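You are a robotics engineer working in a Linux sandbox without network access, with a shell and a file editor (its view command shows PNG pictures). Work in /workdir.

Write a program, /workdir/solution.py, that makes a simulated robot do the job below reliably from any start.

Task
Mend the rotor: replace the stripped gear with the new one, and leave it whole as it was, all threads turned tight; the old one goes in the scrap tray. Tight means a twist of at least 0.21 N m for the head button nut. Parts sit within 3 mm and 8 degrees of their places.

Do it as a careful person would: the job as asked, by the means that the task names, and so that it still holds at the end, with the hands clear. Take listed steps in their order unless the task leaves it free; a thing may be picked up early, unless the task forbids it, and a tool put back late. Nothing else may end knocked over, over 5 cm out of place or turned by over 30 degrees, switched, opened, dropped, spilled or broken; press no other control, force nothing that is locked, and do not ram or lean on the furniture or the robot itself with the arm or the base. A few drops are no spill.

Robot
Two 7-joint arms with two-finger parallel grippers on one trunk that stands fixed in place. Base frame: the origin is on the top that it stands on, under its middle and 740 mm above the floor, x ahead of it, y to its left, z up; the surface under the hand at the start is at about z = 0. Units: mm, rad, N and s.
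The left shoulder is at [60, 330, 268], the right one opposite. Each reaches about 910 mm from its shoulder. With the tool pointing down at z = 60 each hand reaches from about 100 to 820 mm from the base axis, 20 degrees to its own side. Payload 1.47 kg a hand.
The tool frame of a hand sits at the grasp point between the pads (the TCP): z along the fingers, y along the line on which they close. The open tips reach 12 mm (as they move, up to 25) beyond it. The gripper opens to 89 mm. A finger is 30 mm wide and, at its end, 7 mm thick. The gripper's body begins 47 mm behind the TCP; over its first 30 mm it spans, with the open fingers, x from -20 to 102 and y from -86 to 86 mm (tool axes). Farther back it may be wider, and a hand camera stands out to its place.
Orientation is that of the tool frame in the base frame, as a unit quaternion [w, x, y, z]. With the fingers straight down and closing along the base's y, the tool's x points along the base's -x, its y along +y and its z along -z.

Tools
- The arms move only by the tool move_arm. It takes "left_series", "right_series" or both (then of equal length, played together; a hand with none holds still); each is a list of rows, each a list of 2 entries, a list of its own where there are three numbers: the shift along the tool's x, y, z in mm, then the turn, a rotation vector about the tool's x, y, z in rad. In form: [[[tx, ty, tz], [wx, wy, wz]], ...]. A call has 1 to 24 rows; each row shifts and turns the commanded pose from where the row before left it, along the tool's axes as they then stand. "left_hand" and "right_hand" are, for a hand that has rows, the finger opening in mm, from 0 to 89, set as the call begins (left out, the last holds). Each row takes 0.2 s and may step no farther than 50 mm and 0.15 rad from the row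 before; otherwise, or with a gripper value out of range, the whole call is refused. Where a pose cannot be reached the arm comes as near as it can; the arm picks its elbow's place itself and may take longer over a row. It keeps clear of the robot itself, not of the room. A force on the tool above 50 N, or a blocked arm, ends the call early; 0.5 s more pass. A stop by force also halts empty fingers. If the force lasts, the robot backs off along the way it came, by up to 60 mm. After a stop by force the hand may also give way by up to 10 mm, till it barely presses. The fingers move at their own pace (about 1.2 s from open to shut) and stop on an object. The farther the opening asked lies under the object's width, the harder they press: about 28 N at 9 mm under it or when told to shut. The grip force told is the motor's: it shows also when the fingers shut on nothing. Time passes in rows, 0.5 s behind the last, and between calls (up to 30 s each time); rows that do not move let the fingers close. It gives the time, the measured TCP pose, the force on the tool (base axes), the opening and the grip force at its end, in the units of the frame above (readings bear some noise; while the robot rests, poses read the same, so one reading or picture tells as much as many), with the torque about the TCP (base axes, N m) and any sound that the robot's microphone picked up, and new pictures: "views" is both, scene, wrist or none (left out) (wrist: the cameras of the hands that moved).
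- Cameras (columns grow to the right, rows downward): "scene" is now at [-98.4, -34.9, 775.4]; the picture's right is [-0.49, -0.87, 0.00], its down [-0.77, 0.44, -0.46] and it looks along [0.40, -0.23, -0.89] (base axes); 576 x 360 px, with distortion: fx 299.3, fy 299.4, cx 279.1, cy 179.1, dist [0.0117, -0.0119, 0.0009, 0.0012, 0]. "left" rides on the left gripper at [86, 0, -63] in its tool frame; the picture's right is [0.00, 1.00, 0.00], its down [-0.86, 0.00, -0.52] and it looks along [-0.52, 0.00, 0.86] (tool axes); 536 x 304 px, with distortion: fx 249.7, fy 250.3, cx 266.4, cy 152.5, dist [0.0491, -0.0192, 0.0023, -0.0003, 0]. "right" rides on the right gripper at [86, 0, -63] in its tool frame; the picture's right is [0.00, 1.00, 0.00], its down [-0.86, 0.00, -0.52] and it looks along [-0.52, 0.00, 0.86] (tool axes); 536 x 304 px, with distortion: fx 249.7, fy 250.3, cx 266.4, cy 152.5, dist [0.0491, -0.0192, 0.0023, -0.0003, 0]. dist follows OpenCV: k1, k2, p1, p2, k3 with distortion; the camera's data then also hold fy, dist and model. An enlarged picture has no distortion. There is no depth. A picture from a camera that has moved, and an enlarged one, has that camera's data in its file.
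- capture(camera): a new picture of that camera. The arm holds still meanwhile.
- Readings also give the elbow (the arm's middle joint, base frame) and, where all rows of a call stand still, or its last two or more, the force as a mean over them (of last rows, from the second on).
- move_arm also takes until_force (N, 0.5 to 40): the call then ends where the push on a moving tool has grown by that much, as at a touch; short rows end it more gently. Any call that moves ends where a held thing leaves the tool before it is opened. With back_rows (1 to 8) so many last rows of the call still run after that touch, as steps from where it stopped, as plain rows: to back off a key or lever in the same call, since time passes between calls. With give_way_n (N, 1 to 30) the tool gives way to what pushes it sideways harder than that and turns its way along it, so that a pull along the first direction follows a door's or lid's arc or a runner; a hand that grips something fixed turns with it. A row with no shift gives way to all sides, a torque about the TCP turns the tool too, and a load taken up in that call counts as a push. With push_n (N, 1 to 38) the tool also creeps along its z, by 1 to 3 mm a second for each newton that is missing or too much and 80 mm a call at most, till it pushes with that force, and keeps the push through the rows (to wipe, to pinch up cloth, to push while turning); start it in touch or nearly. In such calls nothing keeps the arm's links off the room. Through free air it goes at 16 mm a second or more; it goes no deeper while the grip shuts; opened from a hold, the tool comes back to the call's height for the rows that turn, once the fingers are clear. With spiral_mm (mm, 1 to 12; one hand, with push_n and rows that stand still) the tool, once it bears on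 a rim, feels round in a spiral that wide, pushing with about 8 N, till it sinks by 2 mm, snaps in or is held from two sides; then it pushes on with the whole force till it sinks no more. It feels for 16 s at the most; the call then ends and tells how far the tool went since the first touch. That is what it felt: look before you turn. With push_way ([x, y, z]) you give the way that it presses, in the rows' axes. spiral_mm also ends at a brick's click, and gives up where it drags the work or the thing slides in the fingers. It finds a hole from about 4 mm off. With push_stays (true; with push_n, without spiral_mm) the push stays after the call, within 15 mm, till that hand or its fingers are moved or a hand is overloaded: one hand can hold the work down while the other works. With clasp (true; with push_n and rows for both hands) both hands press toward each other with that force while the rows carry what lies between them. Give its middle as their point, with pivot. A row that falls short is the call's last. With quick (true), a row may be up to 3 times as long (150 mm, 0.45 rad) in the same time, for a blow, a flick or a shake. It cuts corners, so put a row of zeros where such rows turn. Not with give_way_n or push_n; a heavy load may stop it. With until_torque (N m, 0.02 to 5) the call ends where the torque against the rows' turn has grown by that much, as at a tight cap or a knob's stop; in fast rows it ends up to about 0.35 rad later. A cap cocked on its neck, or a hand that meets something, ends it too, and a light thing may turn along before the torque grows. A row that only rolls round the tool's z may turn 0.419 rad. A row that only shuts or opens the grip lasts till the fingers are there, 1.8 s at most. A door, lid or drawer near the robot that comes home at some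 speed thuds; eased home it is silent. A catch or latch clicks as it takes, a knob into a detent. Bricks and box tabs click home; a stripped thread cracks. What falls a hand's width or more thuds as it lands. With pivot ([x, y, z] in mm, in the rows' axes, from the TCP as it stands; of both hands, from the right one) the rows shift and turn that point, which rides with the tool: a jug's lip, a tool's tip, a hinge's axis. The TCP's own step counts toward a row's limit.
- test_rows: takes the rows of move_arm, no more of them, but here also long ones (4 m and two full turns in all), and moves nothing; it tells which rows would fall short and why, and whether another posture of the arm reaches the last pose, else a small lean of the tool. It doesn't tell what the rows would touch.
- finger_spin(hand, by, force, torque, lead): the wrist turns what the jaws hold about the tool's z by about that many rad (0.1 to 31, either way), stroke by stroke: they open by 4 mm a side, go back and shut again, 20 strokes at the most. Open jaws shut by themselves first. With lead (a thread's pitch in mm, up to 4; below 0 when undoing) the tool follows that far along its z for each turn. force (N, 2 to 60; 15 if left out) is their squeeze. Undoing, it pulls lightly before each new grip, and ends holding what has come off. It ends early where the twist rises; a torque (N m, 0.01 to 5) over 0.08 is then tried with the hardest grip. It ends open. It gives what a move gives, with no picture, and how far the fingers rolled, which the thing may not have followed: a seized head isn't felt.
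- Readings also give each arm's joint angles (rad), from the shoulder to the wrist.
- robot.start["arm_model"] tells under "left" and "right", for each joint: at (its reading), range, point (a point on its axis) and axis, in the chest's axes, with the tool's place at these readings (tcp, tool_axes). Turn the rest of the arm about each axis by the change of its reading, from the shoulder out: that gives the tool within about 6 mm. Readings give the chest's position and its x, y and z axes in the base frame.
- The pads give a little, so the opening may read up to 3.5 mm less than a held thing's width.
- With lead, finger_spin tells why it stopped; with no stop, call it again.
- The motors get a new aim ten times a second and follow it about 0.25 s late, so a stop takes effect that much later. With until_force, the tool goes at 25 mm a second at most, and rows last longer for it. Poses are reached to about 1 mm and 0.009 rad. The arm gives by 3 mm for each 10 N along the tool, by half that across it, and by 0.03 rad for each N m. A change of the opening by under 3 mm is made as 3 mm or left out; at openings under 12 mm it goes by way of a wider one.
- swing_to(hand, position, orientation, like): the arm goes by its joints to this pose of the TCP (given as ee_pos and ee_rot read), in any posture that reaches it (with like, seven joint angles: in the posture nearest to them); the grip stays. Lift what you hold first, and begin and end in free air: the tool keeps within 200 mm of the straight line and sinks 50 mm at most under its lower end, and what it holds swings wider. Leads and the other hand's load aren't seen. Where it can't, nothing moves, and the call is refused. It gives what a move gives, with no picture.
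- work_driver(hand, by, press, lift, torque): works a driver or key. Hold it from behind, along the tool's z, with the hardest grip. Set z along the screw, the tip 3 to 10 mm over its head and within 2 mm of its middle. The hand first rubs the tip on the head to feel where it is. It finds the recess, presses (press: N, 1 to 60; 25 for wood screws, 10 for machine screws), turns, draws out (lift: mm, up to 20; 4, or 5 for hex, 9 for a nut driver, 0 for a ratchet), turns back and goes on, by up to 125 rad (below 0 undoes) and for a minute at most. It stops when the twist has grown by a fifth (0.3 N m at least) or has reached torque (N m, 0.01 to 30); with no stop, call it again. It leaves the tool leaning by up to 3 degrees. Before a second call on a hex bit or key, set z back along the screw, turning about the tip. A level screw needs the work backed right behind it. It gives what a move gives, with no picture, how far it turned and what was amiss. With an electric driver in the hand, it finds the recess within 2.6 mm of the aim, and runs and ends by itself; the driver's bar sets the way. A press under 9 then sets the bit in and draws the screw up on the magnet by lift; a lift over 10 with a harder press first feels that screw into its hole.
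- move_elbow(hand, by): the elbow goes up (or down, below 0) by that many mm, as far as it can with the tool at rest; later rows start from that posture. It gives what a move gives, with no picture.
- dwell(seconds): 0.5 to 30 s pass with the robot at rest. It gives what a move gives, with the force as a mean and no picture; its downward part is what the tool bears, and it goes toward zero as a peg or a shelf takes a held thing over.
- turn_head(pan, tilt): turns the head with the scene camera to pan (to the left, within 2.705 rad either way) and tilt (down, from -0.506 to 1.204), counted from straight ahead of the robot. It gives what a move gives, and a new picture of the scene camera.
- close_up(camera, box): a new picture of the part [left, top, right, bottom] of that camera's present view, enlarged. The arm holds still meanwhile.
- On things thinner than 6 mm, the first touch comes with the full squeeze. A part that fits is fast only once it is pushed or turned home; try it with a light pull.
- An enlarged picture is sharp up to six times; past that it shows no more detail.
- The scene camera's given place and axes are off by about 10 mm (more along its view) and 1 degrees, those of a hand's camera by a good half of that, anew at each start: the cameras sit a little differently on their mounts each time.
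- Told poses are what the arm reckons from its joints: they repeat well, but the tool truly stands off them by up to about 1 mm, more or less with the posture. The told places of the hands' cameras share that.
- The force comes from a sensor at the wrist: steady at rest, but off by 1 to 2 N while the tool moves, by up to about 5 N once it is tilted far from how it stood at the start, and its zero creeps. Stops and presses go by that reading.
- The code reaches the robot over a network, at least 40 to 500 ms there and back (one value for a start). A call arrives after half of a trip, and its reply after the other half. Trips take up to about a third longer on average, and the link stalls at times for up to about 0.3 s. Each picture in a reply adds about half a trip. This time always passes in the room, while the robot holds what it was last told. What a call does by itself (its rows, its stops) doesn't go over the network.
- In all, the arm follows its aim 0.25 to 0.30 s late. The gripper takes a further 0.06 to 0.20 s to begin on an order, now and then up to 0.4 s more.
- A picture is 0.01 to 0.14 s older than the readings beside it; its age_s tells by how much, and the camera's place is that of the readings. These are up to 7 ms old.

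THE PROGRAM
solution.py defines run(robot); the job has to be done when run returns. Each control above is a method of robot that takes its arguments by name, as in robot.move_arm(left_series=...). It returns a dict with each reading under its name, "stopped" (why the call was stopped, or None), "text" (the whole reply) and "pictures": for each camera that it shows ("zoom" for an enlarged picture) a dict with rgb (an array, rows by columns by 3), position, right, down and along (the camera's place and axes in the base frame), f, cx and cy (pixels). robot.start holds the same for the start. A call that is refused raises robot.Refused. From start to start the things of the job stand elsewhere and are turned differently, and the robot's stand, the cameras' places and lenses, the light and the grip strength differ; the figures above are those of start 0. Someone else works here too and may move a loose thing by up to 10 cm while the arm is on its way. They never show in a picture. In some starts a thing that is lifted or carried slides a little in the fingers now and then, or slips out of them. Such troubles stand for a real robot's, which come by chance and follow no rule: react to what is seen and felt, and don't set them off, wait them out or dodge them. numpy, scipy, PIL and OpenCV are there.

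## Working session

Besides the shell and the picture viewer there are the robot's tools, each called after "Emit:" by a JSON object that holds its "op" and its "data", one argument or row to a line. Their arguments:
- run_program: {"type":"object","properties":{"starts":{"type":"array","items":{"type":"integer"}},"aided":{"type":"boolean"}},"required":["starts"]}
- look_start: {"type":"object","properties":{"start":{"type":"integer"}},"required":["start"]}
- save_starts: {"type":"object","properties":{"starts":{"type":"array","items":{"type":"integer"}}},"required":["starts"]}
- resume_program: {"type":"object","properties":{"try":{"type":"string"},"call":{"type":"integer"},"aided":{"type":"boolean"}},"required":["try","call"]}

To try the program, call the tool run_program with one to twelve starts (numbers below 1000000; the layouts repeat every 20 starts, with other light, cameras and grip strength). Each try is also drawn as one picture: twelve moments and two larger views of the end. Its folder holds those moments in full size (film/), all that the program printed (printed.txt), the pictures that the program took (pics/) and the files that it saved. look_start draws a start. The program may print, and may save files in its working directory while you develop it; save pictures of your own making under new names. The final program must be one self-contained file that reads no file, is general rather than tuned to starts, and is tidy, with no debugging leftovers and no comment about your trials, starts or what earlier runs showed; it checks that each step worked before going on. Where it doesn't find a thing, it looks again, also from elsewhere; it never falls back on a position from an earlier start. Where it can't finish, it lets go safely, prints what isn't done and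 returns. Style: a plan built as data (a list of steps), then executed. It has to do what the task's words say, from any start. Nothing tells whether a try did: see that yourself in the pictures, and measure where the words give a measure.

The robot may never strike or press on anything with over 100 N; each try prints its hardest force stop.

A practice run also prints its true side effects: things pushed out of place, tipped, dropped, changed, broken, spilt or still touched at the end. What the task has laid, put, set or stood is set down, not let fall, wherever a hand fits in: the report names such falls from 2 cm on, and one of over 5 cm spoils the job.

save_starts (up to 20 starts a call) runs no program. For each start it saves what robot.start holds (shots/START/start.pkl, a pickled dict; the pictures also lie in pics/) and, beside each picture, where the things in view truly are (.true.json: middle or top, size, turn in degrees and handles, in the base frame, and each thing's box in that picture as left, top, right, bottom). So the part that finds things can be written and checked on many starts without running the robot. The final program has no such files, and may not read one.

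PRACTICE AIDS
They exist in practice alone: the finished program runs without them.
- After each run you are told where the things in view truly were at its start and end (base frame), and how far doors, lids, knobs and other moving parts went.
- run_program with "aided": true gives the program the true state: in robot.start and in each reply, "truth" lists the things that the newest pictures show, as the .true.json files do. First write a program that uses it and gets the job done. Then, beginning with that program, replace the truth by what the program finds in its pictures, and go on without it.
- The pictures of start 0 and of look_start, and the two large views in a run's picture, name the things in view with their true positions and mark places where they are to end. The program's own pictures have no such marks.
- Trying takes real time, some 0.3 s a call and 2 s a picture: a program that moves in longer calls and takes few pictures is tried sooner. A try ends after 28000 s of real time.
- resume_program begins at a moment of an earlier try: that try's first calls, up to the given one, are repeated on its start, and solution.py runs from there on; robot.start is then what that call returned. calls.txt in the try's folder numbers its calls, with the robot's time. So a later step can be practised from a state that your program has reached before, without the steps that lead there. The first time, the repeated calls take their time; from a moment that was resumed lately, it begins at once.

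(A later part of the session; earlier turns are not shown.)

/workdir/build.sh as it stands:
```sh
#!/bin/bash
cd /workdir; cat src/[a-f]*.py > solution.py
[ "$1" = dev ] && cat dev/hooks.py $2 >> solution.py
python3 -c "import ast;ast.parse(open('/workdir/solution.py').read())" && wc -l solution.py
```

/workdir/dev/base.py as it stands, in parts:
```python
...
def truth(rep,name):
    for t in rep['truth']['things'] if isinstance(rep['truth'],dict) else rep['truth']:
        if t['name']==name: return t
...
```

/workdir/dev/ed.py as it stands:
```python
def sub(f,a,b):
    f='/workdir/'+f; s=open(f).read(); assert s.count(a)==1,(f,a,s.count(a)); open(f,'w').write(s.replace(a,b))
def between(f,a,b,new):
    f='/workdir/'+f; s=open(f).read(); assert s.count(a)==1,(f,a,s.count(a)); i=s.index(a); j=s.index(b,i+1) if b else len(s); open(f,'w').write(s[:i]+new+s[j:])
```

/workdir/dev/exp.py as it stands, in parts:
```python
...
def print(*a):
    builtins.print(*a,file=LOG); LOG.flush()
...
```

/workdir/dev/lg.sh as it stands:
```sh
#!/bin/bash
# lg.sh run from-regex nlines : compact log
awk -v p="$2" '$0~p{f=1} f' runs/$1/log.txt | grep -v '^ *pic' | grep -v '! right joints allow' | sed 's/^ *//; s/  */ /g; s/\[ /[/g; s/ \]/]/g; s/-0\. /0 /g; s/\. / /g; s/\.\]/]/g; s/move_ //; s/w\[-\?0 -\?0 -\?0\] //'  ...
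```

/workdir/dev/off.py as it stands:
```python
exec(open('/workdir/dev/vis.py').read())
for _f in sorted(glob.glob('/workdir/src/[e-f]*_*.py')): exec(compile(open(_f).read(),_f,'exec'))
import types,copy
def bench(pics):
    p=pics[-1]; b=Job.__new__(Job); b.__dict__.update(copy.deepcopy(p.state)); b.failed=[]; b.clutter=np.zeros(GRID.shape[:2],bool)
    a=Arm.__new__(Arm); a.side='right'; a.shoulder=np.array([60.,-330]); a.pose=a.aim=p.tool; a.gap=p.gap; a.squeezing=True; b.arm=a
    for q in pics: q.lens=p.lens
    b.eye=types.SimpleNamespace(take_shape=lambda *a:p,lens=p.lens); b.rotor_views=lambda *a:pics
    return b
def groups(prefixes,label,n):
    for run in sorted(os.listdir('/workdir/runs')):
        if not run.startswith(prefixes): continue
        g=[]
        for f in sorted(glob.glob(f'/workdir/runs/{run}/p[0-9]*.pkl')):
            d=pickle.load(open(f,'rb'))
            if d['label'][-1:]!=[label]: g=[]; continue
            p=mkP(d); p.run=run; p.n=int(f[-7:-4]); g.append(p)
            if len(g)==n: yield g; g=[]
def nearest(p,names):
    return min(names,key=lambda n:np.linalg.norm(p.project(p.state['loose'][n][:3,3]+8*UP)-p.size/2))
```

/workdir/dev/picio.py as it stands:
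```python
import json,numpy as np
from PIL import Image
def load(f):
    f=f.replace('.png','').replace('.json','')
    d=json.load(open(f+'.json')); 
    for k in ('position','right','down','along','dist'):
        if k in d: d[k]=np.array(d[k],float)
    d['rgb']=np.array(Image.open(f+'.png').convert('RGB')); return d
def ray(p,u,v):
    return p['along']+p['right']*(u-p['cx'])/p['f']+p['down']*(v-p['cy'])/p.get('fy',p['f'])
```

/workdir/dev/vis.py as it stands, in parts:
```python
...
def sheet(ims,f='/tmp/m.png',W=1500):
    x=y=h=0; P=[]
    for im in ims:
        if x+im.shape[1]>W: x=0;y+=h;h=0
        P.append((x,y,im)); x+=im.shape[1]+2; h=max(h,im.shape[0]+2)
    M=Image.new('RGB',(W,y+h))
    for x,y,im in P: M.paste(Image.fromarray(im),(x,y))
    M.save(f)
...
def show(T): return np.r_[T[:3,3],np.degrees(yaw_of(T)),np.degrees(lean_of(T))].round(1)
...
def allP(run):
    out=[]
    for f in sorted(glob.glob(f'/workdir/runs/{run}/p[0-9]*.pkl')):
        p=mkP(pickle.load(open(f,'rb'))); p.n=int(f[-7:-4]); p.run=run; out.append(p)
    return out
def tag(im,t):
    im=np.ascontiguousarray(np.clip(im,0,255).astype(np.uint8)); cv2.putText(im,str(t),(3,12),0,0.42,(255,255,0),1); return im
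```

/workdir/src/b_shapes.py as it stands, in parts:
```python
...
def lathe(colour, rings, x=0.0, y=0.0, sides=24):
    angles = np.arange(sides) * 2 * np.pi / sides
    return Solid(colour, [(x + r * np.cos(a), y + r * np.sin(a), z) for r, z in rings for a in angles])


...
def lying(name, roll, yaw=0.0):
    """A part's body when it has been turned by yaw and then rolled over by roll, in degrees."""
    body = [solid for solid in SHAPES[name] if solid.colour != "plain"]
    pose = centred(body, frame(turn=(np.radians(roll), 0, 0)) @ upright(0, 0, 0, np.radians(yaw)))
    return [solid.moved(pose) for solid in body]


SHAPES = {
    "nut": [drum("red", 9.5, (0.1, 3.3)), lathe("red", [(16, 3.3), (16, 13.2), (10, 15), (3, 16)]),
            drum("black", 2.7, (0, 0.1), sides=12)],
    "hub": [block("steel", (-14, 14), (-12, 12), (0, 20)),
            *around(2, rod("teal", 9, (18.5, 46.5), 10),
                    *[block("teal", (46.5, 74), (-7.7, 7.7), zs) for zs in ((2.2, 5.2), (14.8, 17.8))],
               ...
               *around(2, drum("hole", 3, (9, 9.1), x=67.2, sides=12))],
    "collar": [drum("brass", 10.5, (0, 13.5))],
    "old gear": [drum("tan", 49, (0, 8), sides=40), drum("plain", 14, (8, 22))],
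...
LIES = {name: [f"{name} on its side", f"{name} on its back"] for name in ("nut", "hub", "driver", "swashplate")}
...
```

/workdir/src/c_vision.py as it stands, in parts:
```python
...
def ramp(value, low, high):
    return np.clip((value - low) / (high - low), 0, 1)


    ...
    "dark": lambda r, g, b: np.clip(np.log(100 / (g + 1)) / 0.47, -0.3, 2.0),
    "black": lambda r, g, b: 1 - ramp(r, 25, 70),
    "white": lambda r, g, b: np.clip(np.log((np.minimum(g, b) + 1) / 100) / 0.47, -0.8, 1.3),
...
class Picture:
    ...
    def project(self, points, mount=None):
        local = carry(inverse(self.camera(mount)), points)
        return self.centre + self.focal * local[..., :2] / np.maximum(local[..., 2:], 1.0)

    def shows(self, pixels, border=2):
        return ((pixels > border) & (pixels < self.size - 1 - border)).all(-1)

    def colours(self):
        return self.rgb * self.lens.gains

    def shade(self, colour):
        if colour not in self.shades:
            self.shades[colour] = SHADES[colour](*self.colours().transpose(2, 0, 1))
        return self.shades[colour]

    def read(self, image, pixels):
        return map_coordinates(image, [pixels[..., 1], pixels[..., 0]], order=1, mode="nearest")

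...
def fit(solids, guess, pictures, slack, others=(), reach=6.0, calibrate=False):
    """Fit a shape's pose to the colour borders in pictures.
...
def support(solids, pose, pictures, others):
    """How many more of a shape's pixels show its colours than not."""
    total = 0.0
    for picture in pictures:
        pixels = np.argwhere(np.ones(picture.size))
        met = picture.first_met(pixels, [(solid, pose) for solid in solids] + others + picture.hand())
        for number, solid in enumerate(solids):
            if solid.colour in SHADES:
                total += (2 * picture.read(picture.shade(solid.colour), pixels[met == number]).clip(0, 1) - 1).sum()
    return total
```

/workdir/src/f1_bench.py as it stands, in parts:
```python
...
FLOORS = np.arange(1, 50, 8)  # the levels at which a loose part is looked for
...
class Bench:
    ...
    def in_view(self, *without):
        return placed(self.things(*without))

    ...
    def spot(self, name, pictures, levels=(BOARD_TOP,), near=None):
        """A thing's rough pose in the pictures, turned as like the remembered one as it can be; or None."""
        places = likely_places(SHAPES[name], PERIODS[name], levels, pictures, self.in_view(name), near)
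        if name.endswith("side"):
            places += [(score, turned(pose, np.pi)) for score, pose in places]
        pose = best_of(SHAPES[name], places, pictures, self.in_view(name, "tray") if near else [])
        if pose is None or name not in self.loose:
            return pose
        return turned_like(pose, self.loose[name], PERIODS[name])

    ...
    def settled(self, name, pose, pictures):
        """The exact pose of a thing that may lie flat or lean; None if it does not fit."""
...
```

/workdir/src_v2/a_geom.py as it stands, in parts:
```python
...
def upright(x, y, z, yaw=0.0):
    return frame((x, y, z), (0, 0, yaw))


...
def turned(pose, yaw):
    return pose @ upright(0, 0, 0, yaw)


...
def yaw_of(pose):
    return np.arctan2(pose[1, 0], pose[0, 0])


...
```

Emit:
{"op": "run_program", "data": {
  "starts": [20,22,27,28,30,33]
}}

```text
start 20: the program ran to its end; ended at 933 s after 470 calls; force stops 0; side effects: none; picture: runs/026_start20/film.png
truly, at the start (base frame, mm): mast stand middle [282.0, -247.0, 88.0], turned -72.0 degrees; tail drive gear middle [282.0, -247.0, 39.0], turned -72.0 degrees; new gear middle [198.0, -52.0, 20.0], turned -43.0 degrees; bearing bridge middle [294.0, -243.0, 96.0], turned -72.0 degrees; swashplate middle [294.0, -244.0, 105.0], turned -72.0 degrees; swash driver middle [282.0, -247.0, 124.0], turned -72.0 degrees; rotor hub middle [282.0, -247.0, 145.0], turned -72.0 degrees; head button nut middle [282.0, -247.0, 163.0], turned -72.0 degrees; stripped gear middle [282.0, -247.0, 54.0], turned -72.0 degrees; scrap top [317.0, -430.0, 13.0], turned -90.0 degrees; rotor leaflet middle [553.0, -145.0, 133.0], turned -93.0 degrees; scrap tray middle [317.0, -430.0, 22.0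], turned -90.0 degrees; grey kit board middle [287.0, -169.0, 11.0], turned -90.0 degrees
truly, at the end (base frame, mm): mast stand middle [282.0, -247.0, 88.0], turned -72.0 degrees; tail drive gear middle [282.0, -247.0, 39.0], turned -72.0 degrees; new gear middle [282.0, -247.0, 54.0], turned -73.0 degrees; bearing bridge middle [294.0, -243.0, 96.0], turned -72.0 degrees; swashplate middle [294.0, -244.0, 105.0], turned -72.0 degrees; swash driver middle [282.0, -247.0, 124.0], turned -72.0 degrees; rotor hub middle [282.0, -247.0, 145.0], turned -72.0 degrees; head button nut middle [282.0, -247.0, 163.0], turned 36.0 degrees; stripped gear middle [316.0, -430.0, 24.0], turned -135.0 degrees; scrap top [316.0, -430.0, 13.0], turned -90.0 degrees; scrap tray middle [316.0, -430.0, 22.0], turned -90.0 degrees; grey kit board middle [287.0, -169.0, 11.0], turned -90.0 degrees; rotor leaflet middle [553.0, -145.0, 133.0], turned -93.0 degrees
The nut is tight at 0.31 N m.
The rotor is mended.

start 22: the program ran to its end; ended at 1028 s after 582 calls; force stops 0; side effects: none; picture: runs/026_start22/film.png
truly, at the start (base frame, mm): mast stand middle [270.0, -166.0, 88.0], turned -87.0 degrees; tail drive gear middle [270.0, -166.0, 39.0], turned -87.0 degrees; new gear middle [171.0, -7.0, 20.0], turned -94.0 degrees; bearing bridge middle [282.0, -165.0, 96.0], turned -87.0 degrees; swashplate middle [282.0, -165.0, 105.0], turned -87.0 degrees; swash driver middle [270.0, -166.0, 124.0], turned -87.0 degrees; rotor hub middle [270.0, -166.0, 145.0], turned -87.0 degrees; head button nut middle [270.0, -166.0, 163.0], turned -87.0 degrees; stripped gear middle [270.0, -166.0, 54.0], turned -87.0 degrees; scrap top [320.0, -400.0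, 13.0], turned -90.0 degrees; rotor leaflet middle [554.0, -130.0, 133.0], turned -91.0 degrees; grey kit board middle [290.0, -140.0, 11.0], turned -90.0 degrees; scrap tray middle [320.0, -400.0, 22.0], turned -90.0 degrees
truly, at the end (base frame, mm): mast stand middle [270.0, -166.0, 88.0], turned -87.0 degrees; tail drive gear middle [270.0, -166.0, 39.0], turned -87.0 degrees; new gear middle [270.0, -166.0, 54.0], turned -146.0 degrees; bearing bridge middle [282.0, -166.0, 96.0], turned -87.0 degrees; swashplate middle [282.0, -165.0, 105.0], turned -88.0 degrees; swash driver middle [270.0, -166.0, 124.0], turned -87.0 degrees; rotor hub middle [270.0, -166.0, 145.0], turned -87.0 degrees; head button nut middle [270.0, -166.0, 163.0], turned 14.0 degrees; stripped gear middle [320.0, -399.0, 24.0], turned -135.0 degrees; scrap top [320.0, -400.0, 13.0], turned -90.0 degrees; scrap tray middle [320.0, -400.0, 22.0], turned -90.0 degrees; rotor leaflet middle [554.0, -130.0, 133.0], turned -91.0 degrees; grey kit board middle [290.0, -140.0, 11.0], turned -90.0 degrees
mount driver: the driver is no longer where it was
mount driver: stopped in row 15 (right hand): the held thing left the tool; the commanded pose is now the measured one
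start_thread nut: stopped in row 2 (right hand): the held thing left the tool; the commanded pose is now the measured one
The nut is tight at 0.33 N m.
The rotor is mended.

start 27: the program ran to its end; ended at 869 s after 504 calls; force stops 0; side effects: none; picture: runs/026_start27/film.png
truly, at the start (base frame, mm): mast stand middle [299.0, -160.0, 88.0], turned -128.0 degrees; tail drive gear middle [299.0, -160.0, 39.0], turned -128.0 degrees; new gear middle [139.0, 61.0, 19.0], turned 12.0 degrees; bearing bridge middle [308.0, -168.0, 96.0], turned -128.0 degrees; swashplate middle [308.0, -167.0, 105.0], turned -128.0 degrees; swash driver middle [299.0, -160.0, 124.0], turned -128.0 degrees; rotor hub middle [299.0, -160.0, 145.0], turned -128.0 degrees; head button nut middle [299.0, -160.0, 163.0], turned -128.0 degrees; stripped gear middle [299.0, -160.0, 54.0], turned -128.0 degrees; scrap top [314.0, -419.0, 13.0], turned -90.0 degrees; rotor leaflet middle [540.0, -159.0, 133.0], turned -91.0 degrees; grey kit board middle [284.0, -159.0, 11.0], turned -90.0 degrees; scrap tray middle [314.0, -419.0, 22.0], turned -90.0 degrees
truly, at the end (base frame, mm): mast stand middle [299.0, -160.0, 88.0], turned -128.0 degrees; tail drive gear middle [299.0, -160.0, 39.0], turned -128.0 degrees; new gear middle [299.0, -160.0, 54.0], turned -67.0 degrees; bearing bridge middle [309.0, -167.0, 96.0], turned -128.0 degrees; swashplate middle [308.0, -167.0, 105.0], turned -128.0 degrees; swash driver middle [299.0, -160.0, 124.0], turned -128.0 degrees; rotor hub middle [299.0, -160.0, 145.0], turned -128.0 degrees; head button nut middle [299.0, -160.0, 163.0], turned -29.0 degrees; stripped gear middle [313.0, -418.0, 24.0],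 turned -135.0 degrees; scrap top [314.0, -419.0, 13.0], turned -90.0 degrees; scrap tray middle [314.0, -419.0, 22.0], turned -90.0 degrees; rotor leaflet middle [540.0, -159.0, 133.0], turned -91.0 degrees; grey kit board middle [284.0, -159.0, 11.0], turned -90.0 degrees
mount bridge: the fingers met something beside the bridge
The nut is tight at 0.33 N m.
The rotor is mended.

start 28: the program ran to its end; ended at 754 s after 450 calls; force stops 0; side effects: none; picture: runs/026_start28/film.png
truly, at the start (base frame, mm): mast stand middle [259.0, -170.0, 88.0], turned -98.0 degrees; tail drive gear middle [259.0, -170.0, 39.0], turned -98.0 degrees; new gear middle [147.0, 46.0, 20.0], turned 144.0 degrees; bearing bridge middle [271.0, -172.0, 96.0], turned -98.0 degrees; swashplate middle [271.0, -171.0, 105.0], turned -98.0 degrees; swash driver middle [259.0, -170.0, 124.0], turned -98.0 degrees; rotor hub middle [259.0, -170.0, 145.0], turned -98.0 degrees; head button nut middle [259.0, -170.0, 163.0], turned -98.0 degrees; stripped gear middle [259.0, -170.0, 54.0], turned -98.0 degrees; scrap top [320.0, -400.0, 13.0], turned -90.0 degrees; rotor leaflet middle [544.0, -51.0, 133.0], turned -89.0 degrees; scrap tray middle [320.0, -400.0, 22.0], turned -90.0 degrees; grey kit board middle [290.0, -140.0, 11.0], turned -90.0 degrees
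truly, at the end (base frame, mm): mast stand middle [259.0, -170.0, 88.0], turned -98.0 degrees; tail drive gear middle [259.0, -170.0, 39.0], turned -97.0 degrees; new gear middle [259.0, -170.0, 54.0], turned 143.0 degrees; bearing bridge middle [272.0, -172.0, 96.0], turned -97.0 degrees; swashplate middle [271.0, -172.0, 105.0], turned -98.0 degrees; swash driver middle [259.0, -170.0, 124.0], turned -97.0 degrees; rotor hub middle [259.0, -170.0, 145.0], turned -98.0 degrees; head button nut middle [259.0, -170.0, 163.0], turned 7.0 degrees; stripped gear middle [321.0, -401.0, 24.0], turned -137.0 degrees; scrap top [320.0, -400.0, 13.0], turned -90.0 degrees; scrap tray middle [320.0, -400.0, 22.0], turned -90.0 degrees; grey kit board middle [290.0, -140.0, 11.0], turned -90.0 degrees; rotor leaflet middle [544.0, -51.0, 133.0], turned -89.0 degrees
The nut is tight at 0.31 N m.
The rotor is mended.

start 30: the program ran to its end; ended at 781 s after 464 calls; force stops 0; side effects: none; picture: runs/026_start30/film.png
truly, at the start (base frame, mm): mast stand middle [255.0, -191.0, 88.0], turned -67.0 degrees; tail drive gear middle [255.0, -191.0, 39.0], turned -67.0 degrees; new gear middle [148.0, 47.0, 20.0], turned -170.0 degrees; bearing bridge middle [266.0, -186.0, 96.0], turned -67.0 degrees; swashplate middle [266.0, -186.0, 105.0], turned -67.0 degrees; swash driver middle [255.0, -191.0, 124.0], turned -67.0 degrees; rotor hub middle [255.0, -191.0, 145.0], turned -67.0 degrees; head button nut middle [255.0, -191.0, 163.0], turned -67.0 degrees; stripped gear middle [255.0, -191.0, 54.0], turned -67.0 degrees; scrap top [320.0, -400.0, 13.0], turned -90.0 degrees; scrap tray middle [320.0, -400.0, 22.0], turned -90.0 degrees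; rotor leaflet middle [558.0, -115.0, 133.0], turned -86.0 degrees; grey kit board middle [290.0, -140.0, 11.0], turned -90.0 degrees
truly, at the end (base frame, mm): mast stand middle [255.0, -191.0, 88.0], turned -67.0 degrees; tail drive gear middle [255.0, -191.0, 39.0], turned -67.0 degrees; new gear middle [255.0, -190.0, 54.0], turned 174.0 degrees; bearing bridge middle [266.0, -186.0, 96.0], turned -67.0 degrees; swashplate middle [266.0, -186.0, 105.0], turned -68.0 degrees; swash driver middle [255.0, -191.0, 124.0], turned -67.0 degrees; rotor hub middle [254.0, -191.0, 145.0], turned -67.0 degrees; head button nut middle [255.0, -191.0, 163.0], turned 31.0 degrees; stripped gear middle [320.0, -399.0, 24.0], turned -135.0 degrees; scrap top [320.0, -400.0, 13.0], turned -90.0 degrees; scrap tray middle [320.0, -400.0, 22.0], turned -90.0 degrees; grey kit board middle [290.0, -140.0, 11.0], turned -90.0 degrees; rotor leaflet middle [558.0, -115.0, 133.0], turned -86.0 degrees
The nut is tight at 0.35 N m.
The rotor is mended.

start 33: the program ran to its end; ended at 860 s after 452 calls; force stops 0; side effects: none; picture: runs/026_start33/film.png
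truly, at the start (base frame, mm): mast stand middle [280.0, -182.0, 88.0], turned -111.0 degrees; tail drive gear middle [280.0, -182.0, 39.0], turned -111.0 degrees; new gear middle [139.0, 4.0, 18.0], turned 4.0 degrees; bearing bridge middle [292.0, -187.0, 96.0], turned -111.0 degrees; swashplate middle [291.0, -187.0, 105.0], turned -111.0 degrees; swash driver middle [280.0, -182.0, 124.0], turned -111.0 degrees; rotor hub middle [280.0, -182.0, 145.0], turned -111.0 degrees; head button nut middle [280.0, -182.0, 163.0], turned -111.0 degrees; stripped gear middle [280.0, -182.0, 54.0], turned -111.0 degrees; scrap top [320.0, -400.0, 13.0], turned -90.0 degrees; scrap tray middle [320.0, -400.0, 22.0], turned -90.0 degrees; grey kit board middle [290.0, -140.0, 11.0], turned -90.0 degrees; rotor leaflet middle [555.0, -164.0, 133.0], turned -88.0 degrees
truly, at the end (base frame, mm): mast stand middle [280.0, -182.0, 88.0], turned -111.0 degrees; tail drive gear middle [280.0, -182.0, 39.0], turned -111.0 degrees; new gear middle [280.0, -182.0, 54.0], turned -52.0 degrees; bearing bridge middle [292.0, -186.0, 96.0], turned -110.0 degrees; swashplate middle [292.0, -186.0, 105.0], turned -111.0 degrees; swash driver middle [280.0, -182.0, 124.0], turned -110.0 degrees; rotor hub middle [281.0, -182.0, 145.0], turned -111.0 degrees; head button nut middle [280.0, -182.0, 163.0], turned -9.0 degrees; stripped gear middle [320.0, -399.0, 24.0], turned -135.0 degrees; scrap top [320.0, -400.0, 13.0], turned -90.0 degrees; scrap tray middle [320.0, -400.0, 22.0], turned -90.0 degrees; rotor leaflet middle [555.0, -164.0, 133.0], turned -88.0 degrees; grey kit board middle [290.0, -140.0, 11.0], turned -90.0 degrees
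The nut is tight at 0.31 N m.
The rotor is mended.
```

View /workdir/runs/026_start22/film.png

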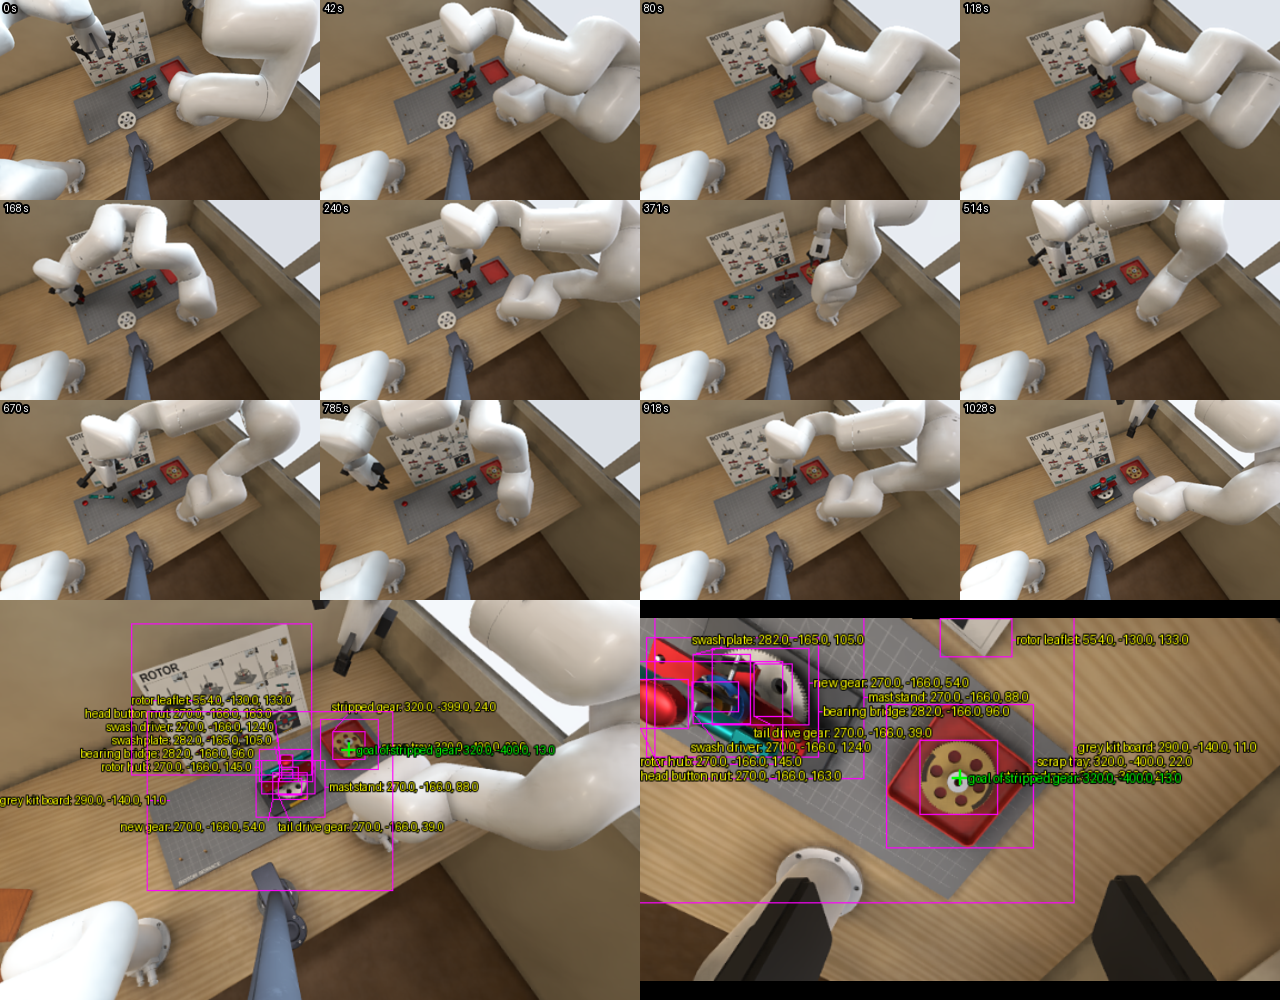

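```bash
cd /workdir && cp -r src src_v3 && ls runs/026_start22 | head; ls runs/026_start22/pics | wc -l; grep -n -i "left the tool" runs/026_start22/calls.txt | head; head -c 600 runs/026_start22/calls.txt
```

```text
calls.txt
film
film.png
pics
printed.txt
solution.py
276
1 1.2 s move_arm
2 4.9 s move_arm
3 5.9 s move_arm
4 6.8 s move_arm
5 9.9 s swing_to
6 10.8 s move_arm
7 11.0 s close_up
8 11.3 s close_up
9 15.4 s move_arm
10 15.6 s close_up
11 16.7 s move_elbow
12 19.4 s move_arm
13 20.4 s move_arm
14 20.6 s close_up
15 23.4 s move_arm
16 23.6 s close_up
17 25.0 s move_elbow
18 28.1 s move_arm
19 28.3 s close_up
20 36.2 s move_elbow
21 41.7 s move_arm
22 42.8 s move_arm
23 43.0 s close_up
24 46.2 s move_arm
25 49.1 s move_arm
26 52.6 s move_arm
27 54.7 s move_arm
28 57.5 s move_arm
29 58.4 s move_arm
30 61.3 s move_arm
31 64.0 s move_arm
32 65.3 s move_arm
```

```bash
cd /workdir && cat > /tmp/c.py <<'E'
exec(open('/workdir/dev/vis.py').read())
ims=[]
for run in ('025_start4','025_start1'):
    for p in allP(run):
        if 'collar' in p.fresh and p.raw['collar']['tilt']>45 and p.label[-1] in('identify','locate','still_there'):
            c=np.array(p.raw['collar']['centre']); q=p.project(c); k=p.focal/np.linalg.norm(p.told[:3,3]-c)
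            if k<2 or not p.shows(q,20): continue
            h=int(20*k); x,y=q.astype(int)
            im=p.rgb[max(y-h,0):y+h,max(x-h,0):x+h]
            ims.append(tag(cv2.resize(im,(240,240),interpolation=cv2.INTER_CUBIC),f"{run[-1]} {p.n} {p.label[-1][:4]}"))
            print(run,p.n,p.label[-1],p.raw['collar'],round(k,1))
sheet(ims[:18])
E
python3 /tmp/c.py | cut -c1-300
```

```text
025_start4 92 identify {'name': 'shaft collar', 'centre': [269.0, 84.0, 19.0], 'size': [21.0, 21.0, 14.0], 'yaw': 30.0, 'tilt': 90, 'foot_top_z': [5.0, 32.0]} 3.2
025_start4 93 identify {'name': 'shaft collar', 'centre': [269.0, 84.0, 19.0], 'size': [21.0, 21.0, 14.0], 'yaw': 30.0, 'tilt': 90, 'foot_top_z': [5.0, 32.0]} 3.2
025_start4 94 identify {'name': 'shaft collar', 'centre': [269.0, 84.0, 19.0], 'size': [21.0, 21.0, 14.0], 'yaw': 30.0, 'tilt': 90, 'foot_top_z': [5.0, 32.0]} 3.2
025_start4 97 locate {'name': 'shaft collar', 'centre': [269.0, 84.0, 19.0], 'size': [21.0, 21.0, 14.0], 'yaw': 30.0, 'tilt': 90, 'foot_top_z': [5.0, 32.0]} 3.2
025_start4 98 locate {'name': 'shaft collar', 'centre': [269.0, 84.0, 19.0], 'size': [21.0, 21.0, 14.0], 'yaw': 30.0, 'tilt': 90, 'foot_top_z': [5.0, 32.0]} 3.2
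025_start4 99 still_there {'name': 'shaft collar', 'centre': [269.0, 84.0, 19.0], 'size': [21.0, 21.0, 14.0], 'yaw': 30.0, 'tilt': 90, 'foot_top_z': [5.0, 32.0]} 6.3
025_start4 100 still_there {'name': 'shaft collar', 'centre': [269.0, 84.0, 19.0], 'size': [21.0, 21.0, 14.0], 'yaw': 30.0, 'tilt': 90, 'foot_top_z': [5.0, 32.0]} 8.2
```

View /tmp/m.png

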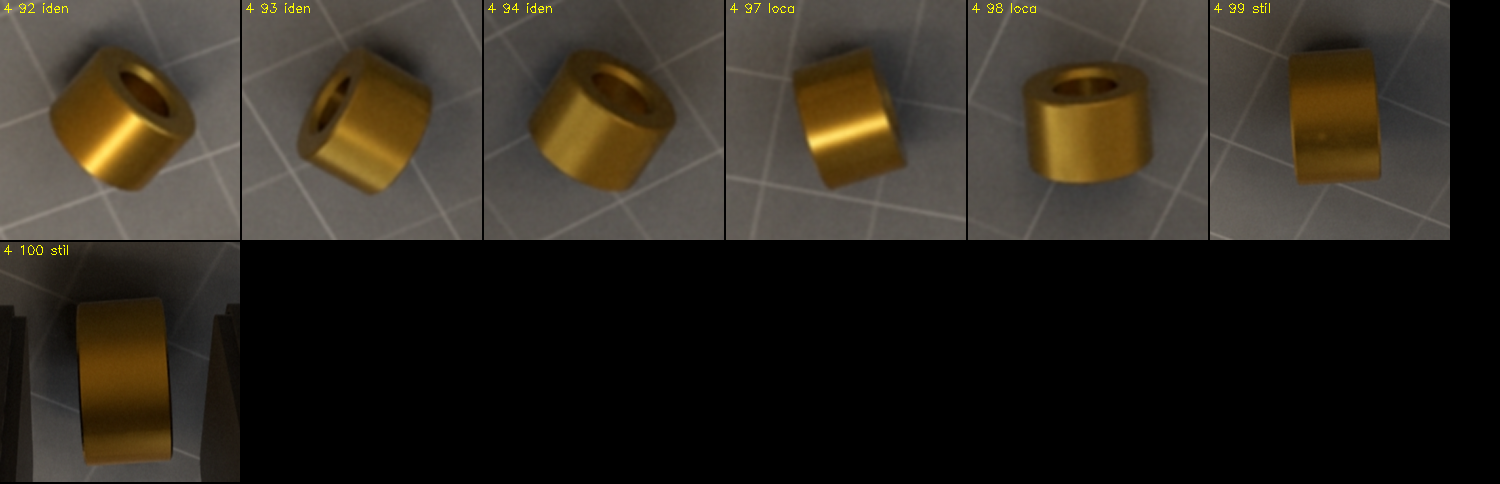

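```bash
cd /workdir && cat > /tmp/c.py <<'E'
exec(open('/workdir/dev/vis.py').read())
ps={p.n:p for p in allP('025_start4')}
lens=ps[92].lens
for p in ps.values(): p.lens=lens
ups=[]
for run in ('025_start4','021_start9','021_start5','021_start15'):
    for p in allP(run):
        if 'collar' in p.fresh and p.raw['collar']['tilt']<1 and p.label[-1] in('locate','still_there') and 'collar' in p.state['loose']:
            c=np.array(p.raw['collar']['centre']); q=p.project(c)
            if np.abs(q-p.size/2).max()<(130 if p.label[-1]=='still_there' else 50): ups.append(p)
print(len(ups))
for r,h,ch in [(10.5,13.5,0),(10.5,14,0),(10,14,0),(10.5,14,.7),(10.3,14,.6),(10,13.5,0),(10.5,14,1.0)]:
    SHAPES['collar']=[lathe('brass',[(r-ch,0),(r,ch+1e-3),(r,h-ch-1e-3),(r-ch,h)])]
    S=lying('collar',90)
    out=[]
    for g in ([92,93,94],[97,98],[99],[100]):
        best=max((fit(S,upright(269,84,9,np.radians(a)),[ps[n] for n in g],(2,2,.7,0,0,.1),reach=4) for a in (30,120)),key=lambda f:f[1])
        out.append(f"{show(best[0])[:4]} {best[1]:.2f}")
    u=[fit(SHAPES['collar'],p.truth['collar'],[p],(2,2,.3,0,0,0),reach=4) for p in ups]
    print(r,h,ch,out,np.mean([a for _,a in u]).round(2))
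E
python3 /tmp/c.py | cut -c1-300; dev/lg.sh 025_start4 "> tumble collar" 140 150 | grep -v "^#" | head -70
```

```text
24
10.5 13.5 0 ['[268.5  84.    8.4  27.2] 0.52', '[269.7  84.    8.9  25.8] 0.58', '[270.2  83.9   8.8  29.3] 0.76', '[270.   83.9   8.6  29.3] 0.77'] 0.48
10.5 14 0 ['[268.4  84.3   8.3 117.4] 0.48', '[269.8  83.6   8.9  26.4] 0.46', '[270.   84.2   8.7  28.3] 0.70', '[269.9  84.5   8.8  28.1] 0.51'] 0.46
10 14 0 ['[268.8  84.1   8.4  29. ] 0.71', '[269.2  83.4   8.7  27.7] 0.69', '[270.3  84.1   8.5  28.8] 0.96', '[270.1  84.4   8.8  28.5] 0.72'] 0.6
10.5 14 0.7 ['[268.6  83.8   8.4  27.2] 0.60', '[269.3  83.9   8.8  25.1] 0.61', '[270.   84.1   8.7  28.2] 0.75', '[269.9  84.4   8.7  28. ] 0.57'] 0.49
10.3 14 0.6 ['[268.7  83.9   8.4  28.3] 0.65', '[269.1  83.8   8.8  25.7] 0.65', '[270.2  84.1   8.4  28.8] 0.99', '[270.   84.3   8.3  28.4] 0.81'] 0.53
10 13.5 0 ['[268.9  83.8   8.4  29. ] 0.91', '[269.   83.8   8.6  27.4] 0.88', '[270.5  84.1   8.7  29.3] 0.99', '[270.2  83.9   8.7  29.6] 0.99'] 0.63
10.5 14 1.0 ['[268.7  83.7   8.3  27.4] 0.63', '[268.9  83.9   8.8  25.3] 0.65', '[270.1  84.1   8.7  28.2] 0.77', '[269.9  84.3   8.7  27.9] 0.62'] 0.52
```

```bash
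cd /workdir && sed -i 's/for r,h,ch in \[.*\]:/for r,h,ch in [(10,13.5,0),(9.8,13.5,0),(9.6,13.5,0),(10,13.2,0),(9.8,13.2,0),(9.9,13.7,.5)]:/' /tmp/c.py && python3 /tmp/c.py | cut -c1-300; grep -h "gap2[01]\.[0-9]/2" runs/025_start4/log.txt | grep -o "gap[0-9./]*" | sort | uniq -c | head
```

```text
24
10 13.5 0 ['[268.9  83.8   8.4  29. ] 0.91', '[269.   83.8   8.6  27.4] 0.88', '[270.5  84.1   8.7  29.3] 0.99', '[270.2  83.9   8.7  29.6] 0.99'] 0.63
9.8 13.5 0 ['[269.   83.6   8.4  29.2] 0.93', '[269.   83.7   8.6  28.1] 0.92', '[270.4  84.    8.9  29.3] 0.98', '[270.   83.9   8.9  29.5] 0.94'] 0.66
9.6 13.5 0 ['[269.   83.6   8.6  29.3] 0.93', '[268.9  83.6   8.7  28.1] 0.92', '[270.2  83.9   9.   29.4] 0.94', '[269.4  83.5   8.9  29.3] 0.81'] 0.66
10 13.2 0 ['[269.   83.7   8.4  29.2] 0.93', '[269.   83.8   8.6  28.1] 0.93', '[270.6  84.1   8.8  29.4] 1.00', '[270.4  84.1   8.9  29.4] 0.99'] 0.65
9.8 13.2 0 ['[269.   83.6   8.5  29.5] 0.94', '[268.9  83.7   8.6  28.5] 0.94', '[270.6  84.1   9.   29.3] 1.00', '[270.3  84.    9.1  29.3] 0.98'] 0.67
9.9 13.7 0.5 ['[269.   83.6   8.4  29.7] 0.93', '[269.   83.7   8.5  28.4] 0.92', '[270.4  84.1   8.7  29.3] 1.00', '[270.1  83.9   8.7  29.6] 0.99'] 0.65
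      2 gap20.8/26.1
      1 gap20.8/26.3
      1 gap20.8/26.4
      1 gap20.8/26.6
      1 gap20.8/26.8
      1 gap20.8/27.0
      2 gap20.8/27.3
      2 gap20.8/27.8
      2 gap20.8/27.9
```

```bash
cd /workdir && sed -i 's/"collar": \[drum("brass", 10.5, (0, 13.5))\]/"collar": [drum("brass", 9.9, (0, 13.4))]/' src/b_shapes.py && cat > /tmp/c.py <<'E'
exec(open('/workdir/dev/vis.py').read())
ims=[]
for run in sorted(os.listdir('runs')):
  if run[:3] in('021','022','023','024','025'):
    for p in allP(run):
        if 'nut' in p.fresh and p.label[-1] in('identify',):
            c=np.array(p.raw['nut']['centre']); q=p.project(c); k=p.focal/np.linalg.norm(p.told[:3,3]-c)
            if k<2 or np.abs(q-p.size/2).max()>60: continue
            h=int(24*k); x,y=q.astype(int)
            im=p.colours()[max(y-h,0):y+h,max(x-h,0):x+h]
            ims.append(tag(cv2.resize(im,(180,180),interpolation=cv2.INTER_CUBIC),f"{run[:3]}_{run[-1]} {p.n} {p.raw['nut']['tilt']}"))
print(len(ims)); sheet(ims[:40])
E
python3 /tmp/c.py | cut -c1-300
```

```text
39
```

View /tmp/m.png

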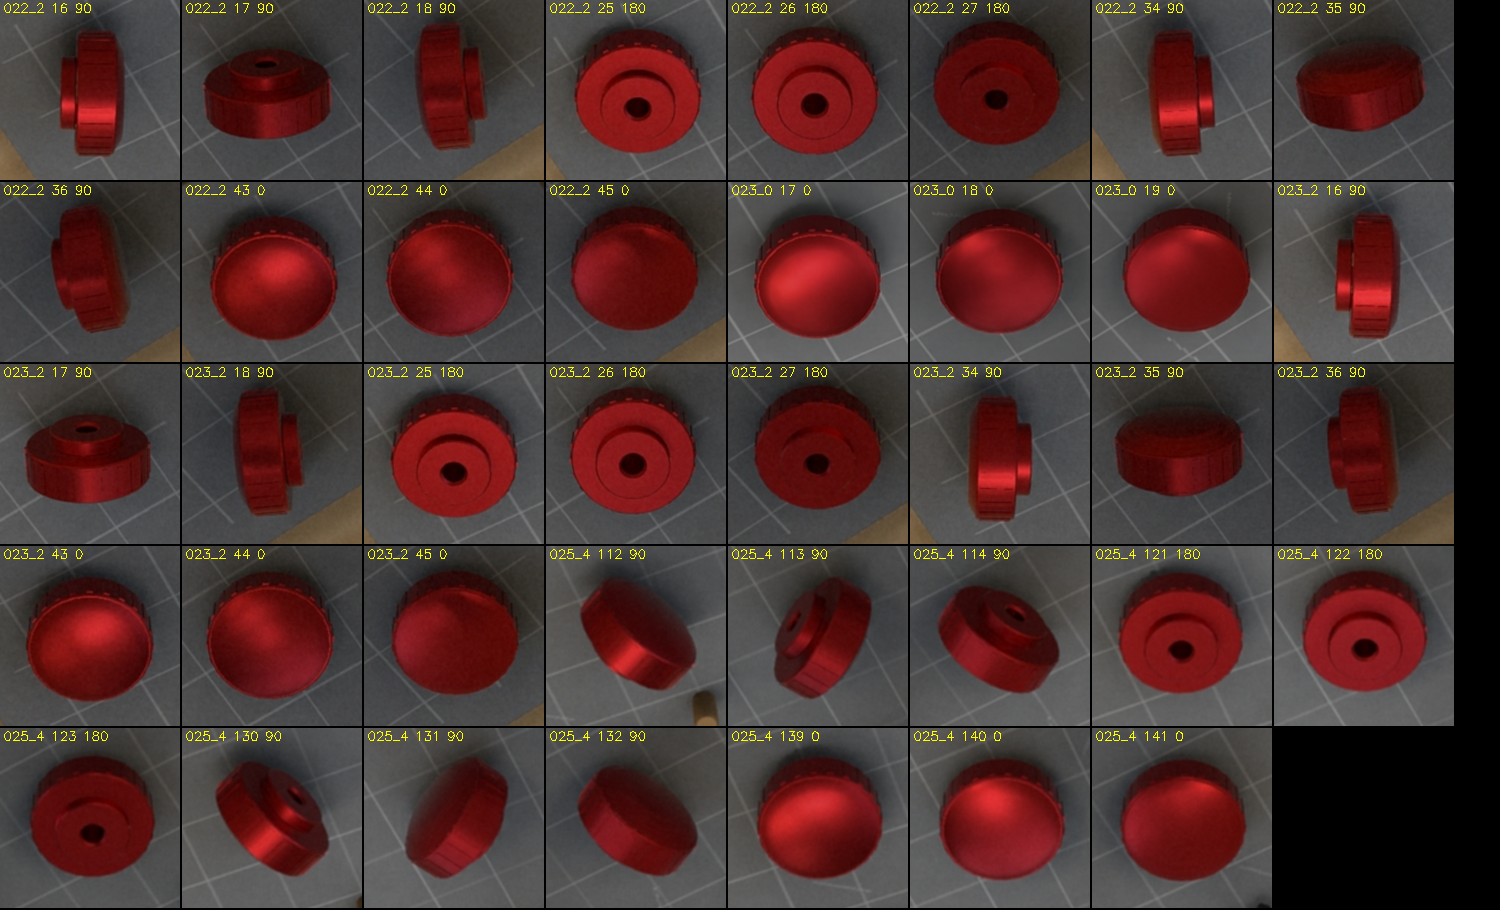

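```bash
cd /workdir && python3 - <<'E'
import sys; sys.path.insert(0,'dev')
from ed import *
sub('src/c_vision.py','''    """How many more of a shape's pixels show its colours than not."""''','''    """How many more of a shape's pixels show its colours than not; those of a small black hole count fivefold."""''')
sub('src/c_vision.py','''                total += (2 * picture.read(picture.shade(solid.colour), pixels[met == number]).clip(0, 1) - 1).sum()
''','''                shade = picture.read(picture.shade(solid.colour), pixels[met == number]).clip(0, 1)
                total += (2 * shade - 1).sum() * (5 if solid.colour == "black" else 1)
''')
sub('src/c_vision.py','''"black": lambda r, g, b: 1 - ramp(r, 25, 70),''','''"black": lambda r, g, b: 1 - ramp(r, 45, 85),''')
E
cat > /tmp/c.py <<'E'
exec(open('/workdir/dev/off.py').read())
for run in sorted(os.listdir('runs')):
  if run[:3] in('022','023','025'):
    g=[]
    for p in allP(run):
        if p.label[-1]!='identify': g=[]; continue
        cand=[n for n in ('nut','collar') if n in p.fresh and p.focal/np.linalg.norm(p.told[:3,3]-p.raw[n]['centre'])>2 and np.abs(p.project(np.array(p.raw[n]['centre']))-p.size/2).max()<60]
        if not cand: g=[]; continue
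        g.append(p); name=cand[0]
        if len(g)==3:
            b=bench(g); b.held=None; out=[]
            for lie in [name,*LIES[name]]:
                guess=b.spot(lie,g,FLOORS,(np.array(p.raw[name]['centre']),50))
                for turn in () if guess is None else (0,np.pi) if lie.endswith('side') else (0,):
                    pose=b.settled(lie,turned(guess,turn),g)
                    if pose is not None: out.append(f"{lie[-4:]} {np.degrees(yaw_of(pose)):.0f}: {support(SHAPES[lie],pose,g,b.in_view('tray')):.0f}")
            print(run,p.n,name,p.raw[name]['tilt'],out); g=[]
E
python3 /tmp/c.py | cut -c1-300
```

```text
022_start2 18 nut 90 ['side -30: 15236', 'side 150: 14524']
022_start2 27 nut 180 ['nut 1: 24301', 'back 0: 26626']
022_start2 36 nut 90 ['side 156: 14649', 'side -22: 14110']
022_start2 45 nut 0 ['nut 1: 25551', 'back 1: 21443']
023_start0 19 nut 0 ['nut 3: 24196', 'back 4: 20082']
023_start2 18 nut 90 ['side -30: 15436', 'side 150: 14653']
023_start2 27 nut 180 ['nut 1: 24191', 'back 0: 26358']
023_start2 36 nut 90 ['side 150: 14490', 'side -25: 13707']
023_start2 45 nut 0 ['nut 1: 25320', 'back 1: 21413']
025_start4 94 collar 90 ['side 112: 7768', 'side -68: 7768']
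025_start4 105 collar 0 ['llar 0: 8094', 'side 120: 6987', 'side -60: 6986']
025_start4 114 nut 90 ['side 29: 16222', 'side -151: 15798']
025_start4 123 nut 180 ['nut 0: 22271', 'back 0: 24178']
025_start4 132 nut 90 ['side -156: 15368', 'side 26: 15088']
025_start4 141 nut 0 ['nut 1: 23449', 'back 0: 19786']
```

```bash
cd /workdir && python3 - <<'E'
import sys; sys.path.insert(0,'dev')
from ed import *
sub('src/f1_bench.py','''            places += [(score, turned(pose, np.pi)) for score, pose in places]
''','''            places += [(score, turned(pose, k * np.pi / 4)) for score, pose in places[:1] for k in range(1, 8)]
''')
E
time python3 /tmp/c.py | cut -c1-300;  grep -n "tumble\|identify\|RAISED" runs/025_start4/log.txt | cut -c1-200 | sed -n 1,60p
```

```text
022_start2 18 nut 90 ['side -30: 15235', 'side 150: 14523']
022_start2 27 nut 180 ['nut 1: 24301', 'back 0: 26626']
022_start2 36 nut 90 ['side 156: 14649', 'side -22: 14110']
022_start2 45 nut 0 ['nut 1: 25551', 'back 1: 21443']
023_start0 19 nut 0 ['nut 3: 24196', 'back 4: 20082']
023_start2 18 nut 90 ['side -30: 15431', 'side 150: 14654']
023_start2 27 nut 180 ['nut 1: 24191', 'back 0: 26358']
023_start2 36 nut 90 ['side 150: 14492', 'side -27: 13787']
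023_start2 45 nut 0 ['nut 1: 25320', 'back 1: 21413']
025_start4 94 collar 90 ['side -151: 8195', 'side 29: 8195']
025_start4 105 collar 0 ['llar 0: 8094', 'side -103: 6101', 'side 77: 6099']
025_start4 114 nut 90 ['side 29: 16222', 'side -151: 15798']
025_start4 123 nut 180 ['nut 0: 22271', 'back 0: 24178']
025_start4 132 nut 90 ['side -156: 15369', 'side 26: 15086']
025_start4 141 nut 0 ['nut 1: 23449', 'back 0: 19786']
385:> identify driver
445:< identify  driver on its side [341.6  88.7   9.  -57.    0. ] true [342.0, 89.0, 23.0] -58.0 tilt 90 T90
511:> identify driver
567:< identify  driver on its back [335.   24.6   9.  152.4   0. ] true [334.0, 25.0, 16.0] -28.0 tilt 180 T180
700: > identify driver
752: < identify  driver [328.5 112.    9.  128.4   0. ] err [ 0.5 -0.   0. ] -0.6 T0
830:   RAISED Trouble('the swashplate is no longer where it was')
831:  RAISED Trouble('the swashplate is no longer where it was')
832: RAISED Trouble('the swashplate is no longer where it was')
848: > identify swashplate
894: < identify  swashplate [270.3  -2.2   9.  -47.3   0. ] err [0.9 0.1 0. ] -1.3 T0
1082:> identify collar
1125: RAISED Trouble('the collar is nowhere to be seen')
1141: > identify collar
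1194: < identify  collar on its side [268.4  83.8   9.   26.3   0. ] true [269.0, 84.0, 19.0] 30.0 tilt 90 T90
1305:  > identify collar
1361:  < identify  collar [178.6 -58.3   9.    0.1   0. ] err [-0.4 -0.3  0. ] -0.0 T0
1426:> identify nut
1481:< identify  nut on its side [263.3  80.5   9.   29.3   0. ] true [263.0, 81.0, 25.0] 29.0 tilt 90 T90
1546:> identify nut
1599:< identify  nut on its back [271.4  95.4   9.    0.6   0. ] true [271.0, 95.0, 17.0] 90.0 tilt 180 T180
1664: > identify nut
1718: < identify  nut on its side [ 272.5   86.6    9.  -155.2    0. ] true [272.0, 87.0, 24.0] -150.0 tilt 90 T90
1786: > identify nut
1843: < identify  nut [266.2 115.7   9.    1.4   0. ] err [ 0.2 -0.3  0. ] 0.0 T0
real	0m43.708s
user	0m48.709s
sys	0m0.558s
```

```bash
cd /workdir && ./build.sh dev dev/x_tip.py
```

```text
1726 solution.py
```

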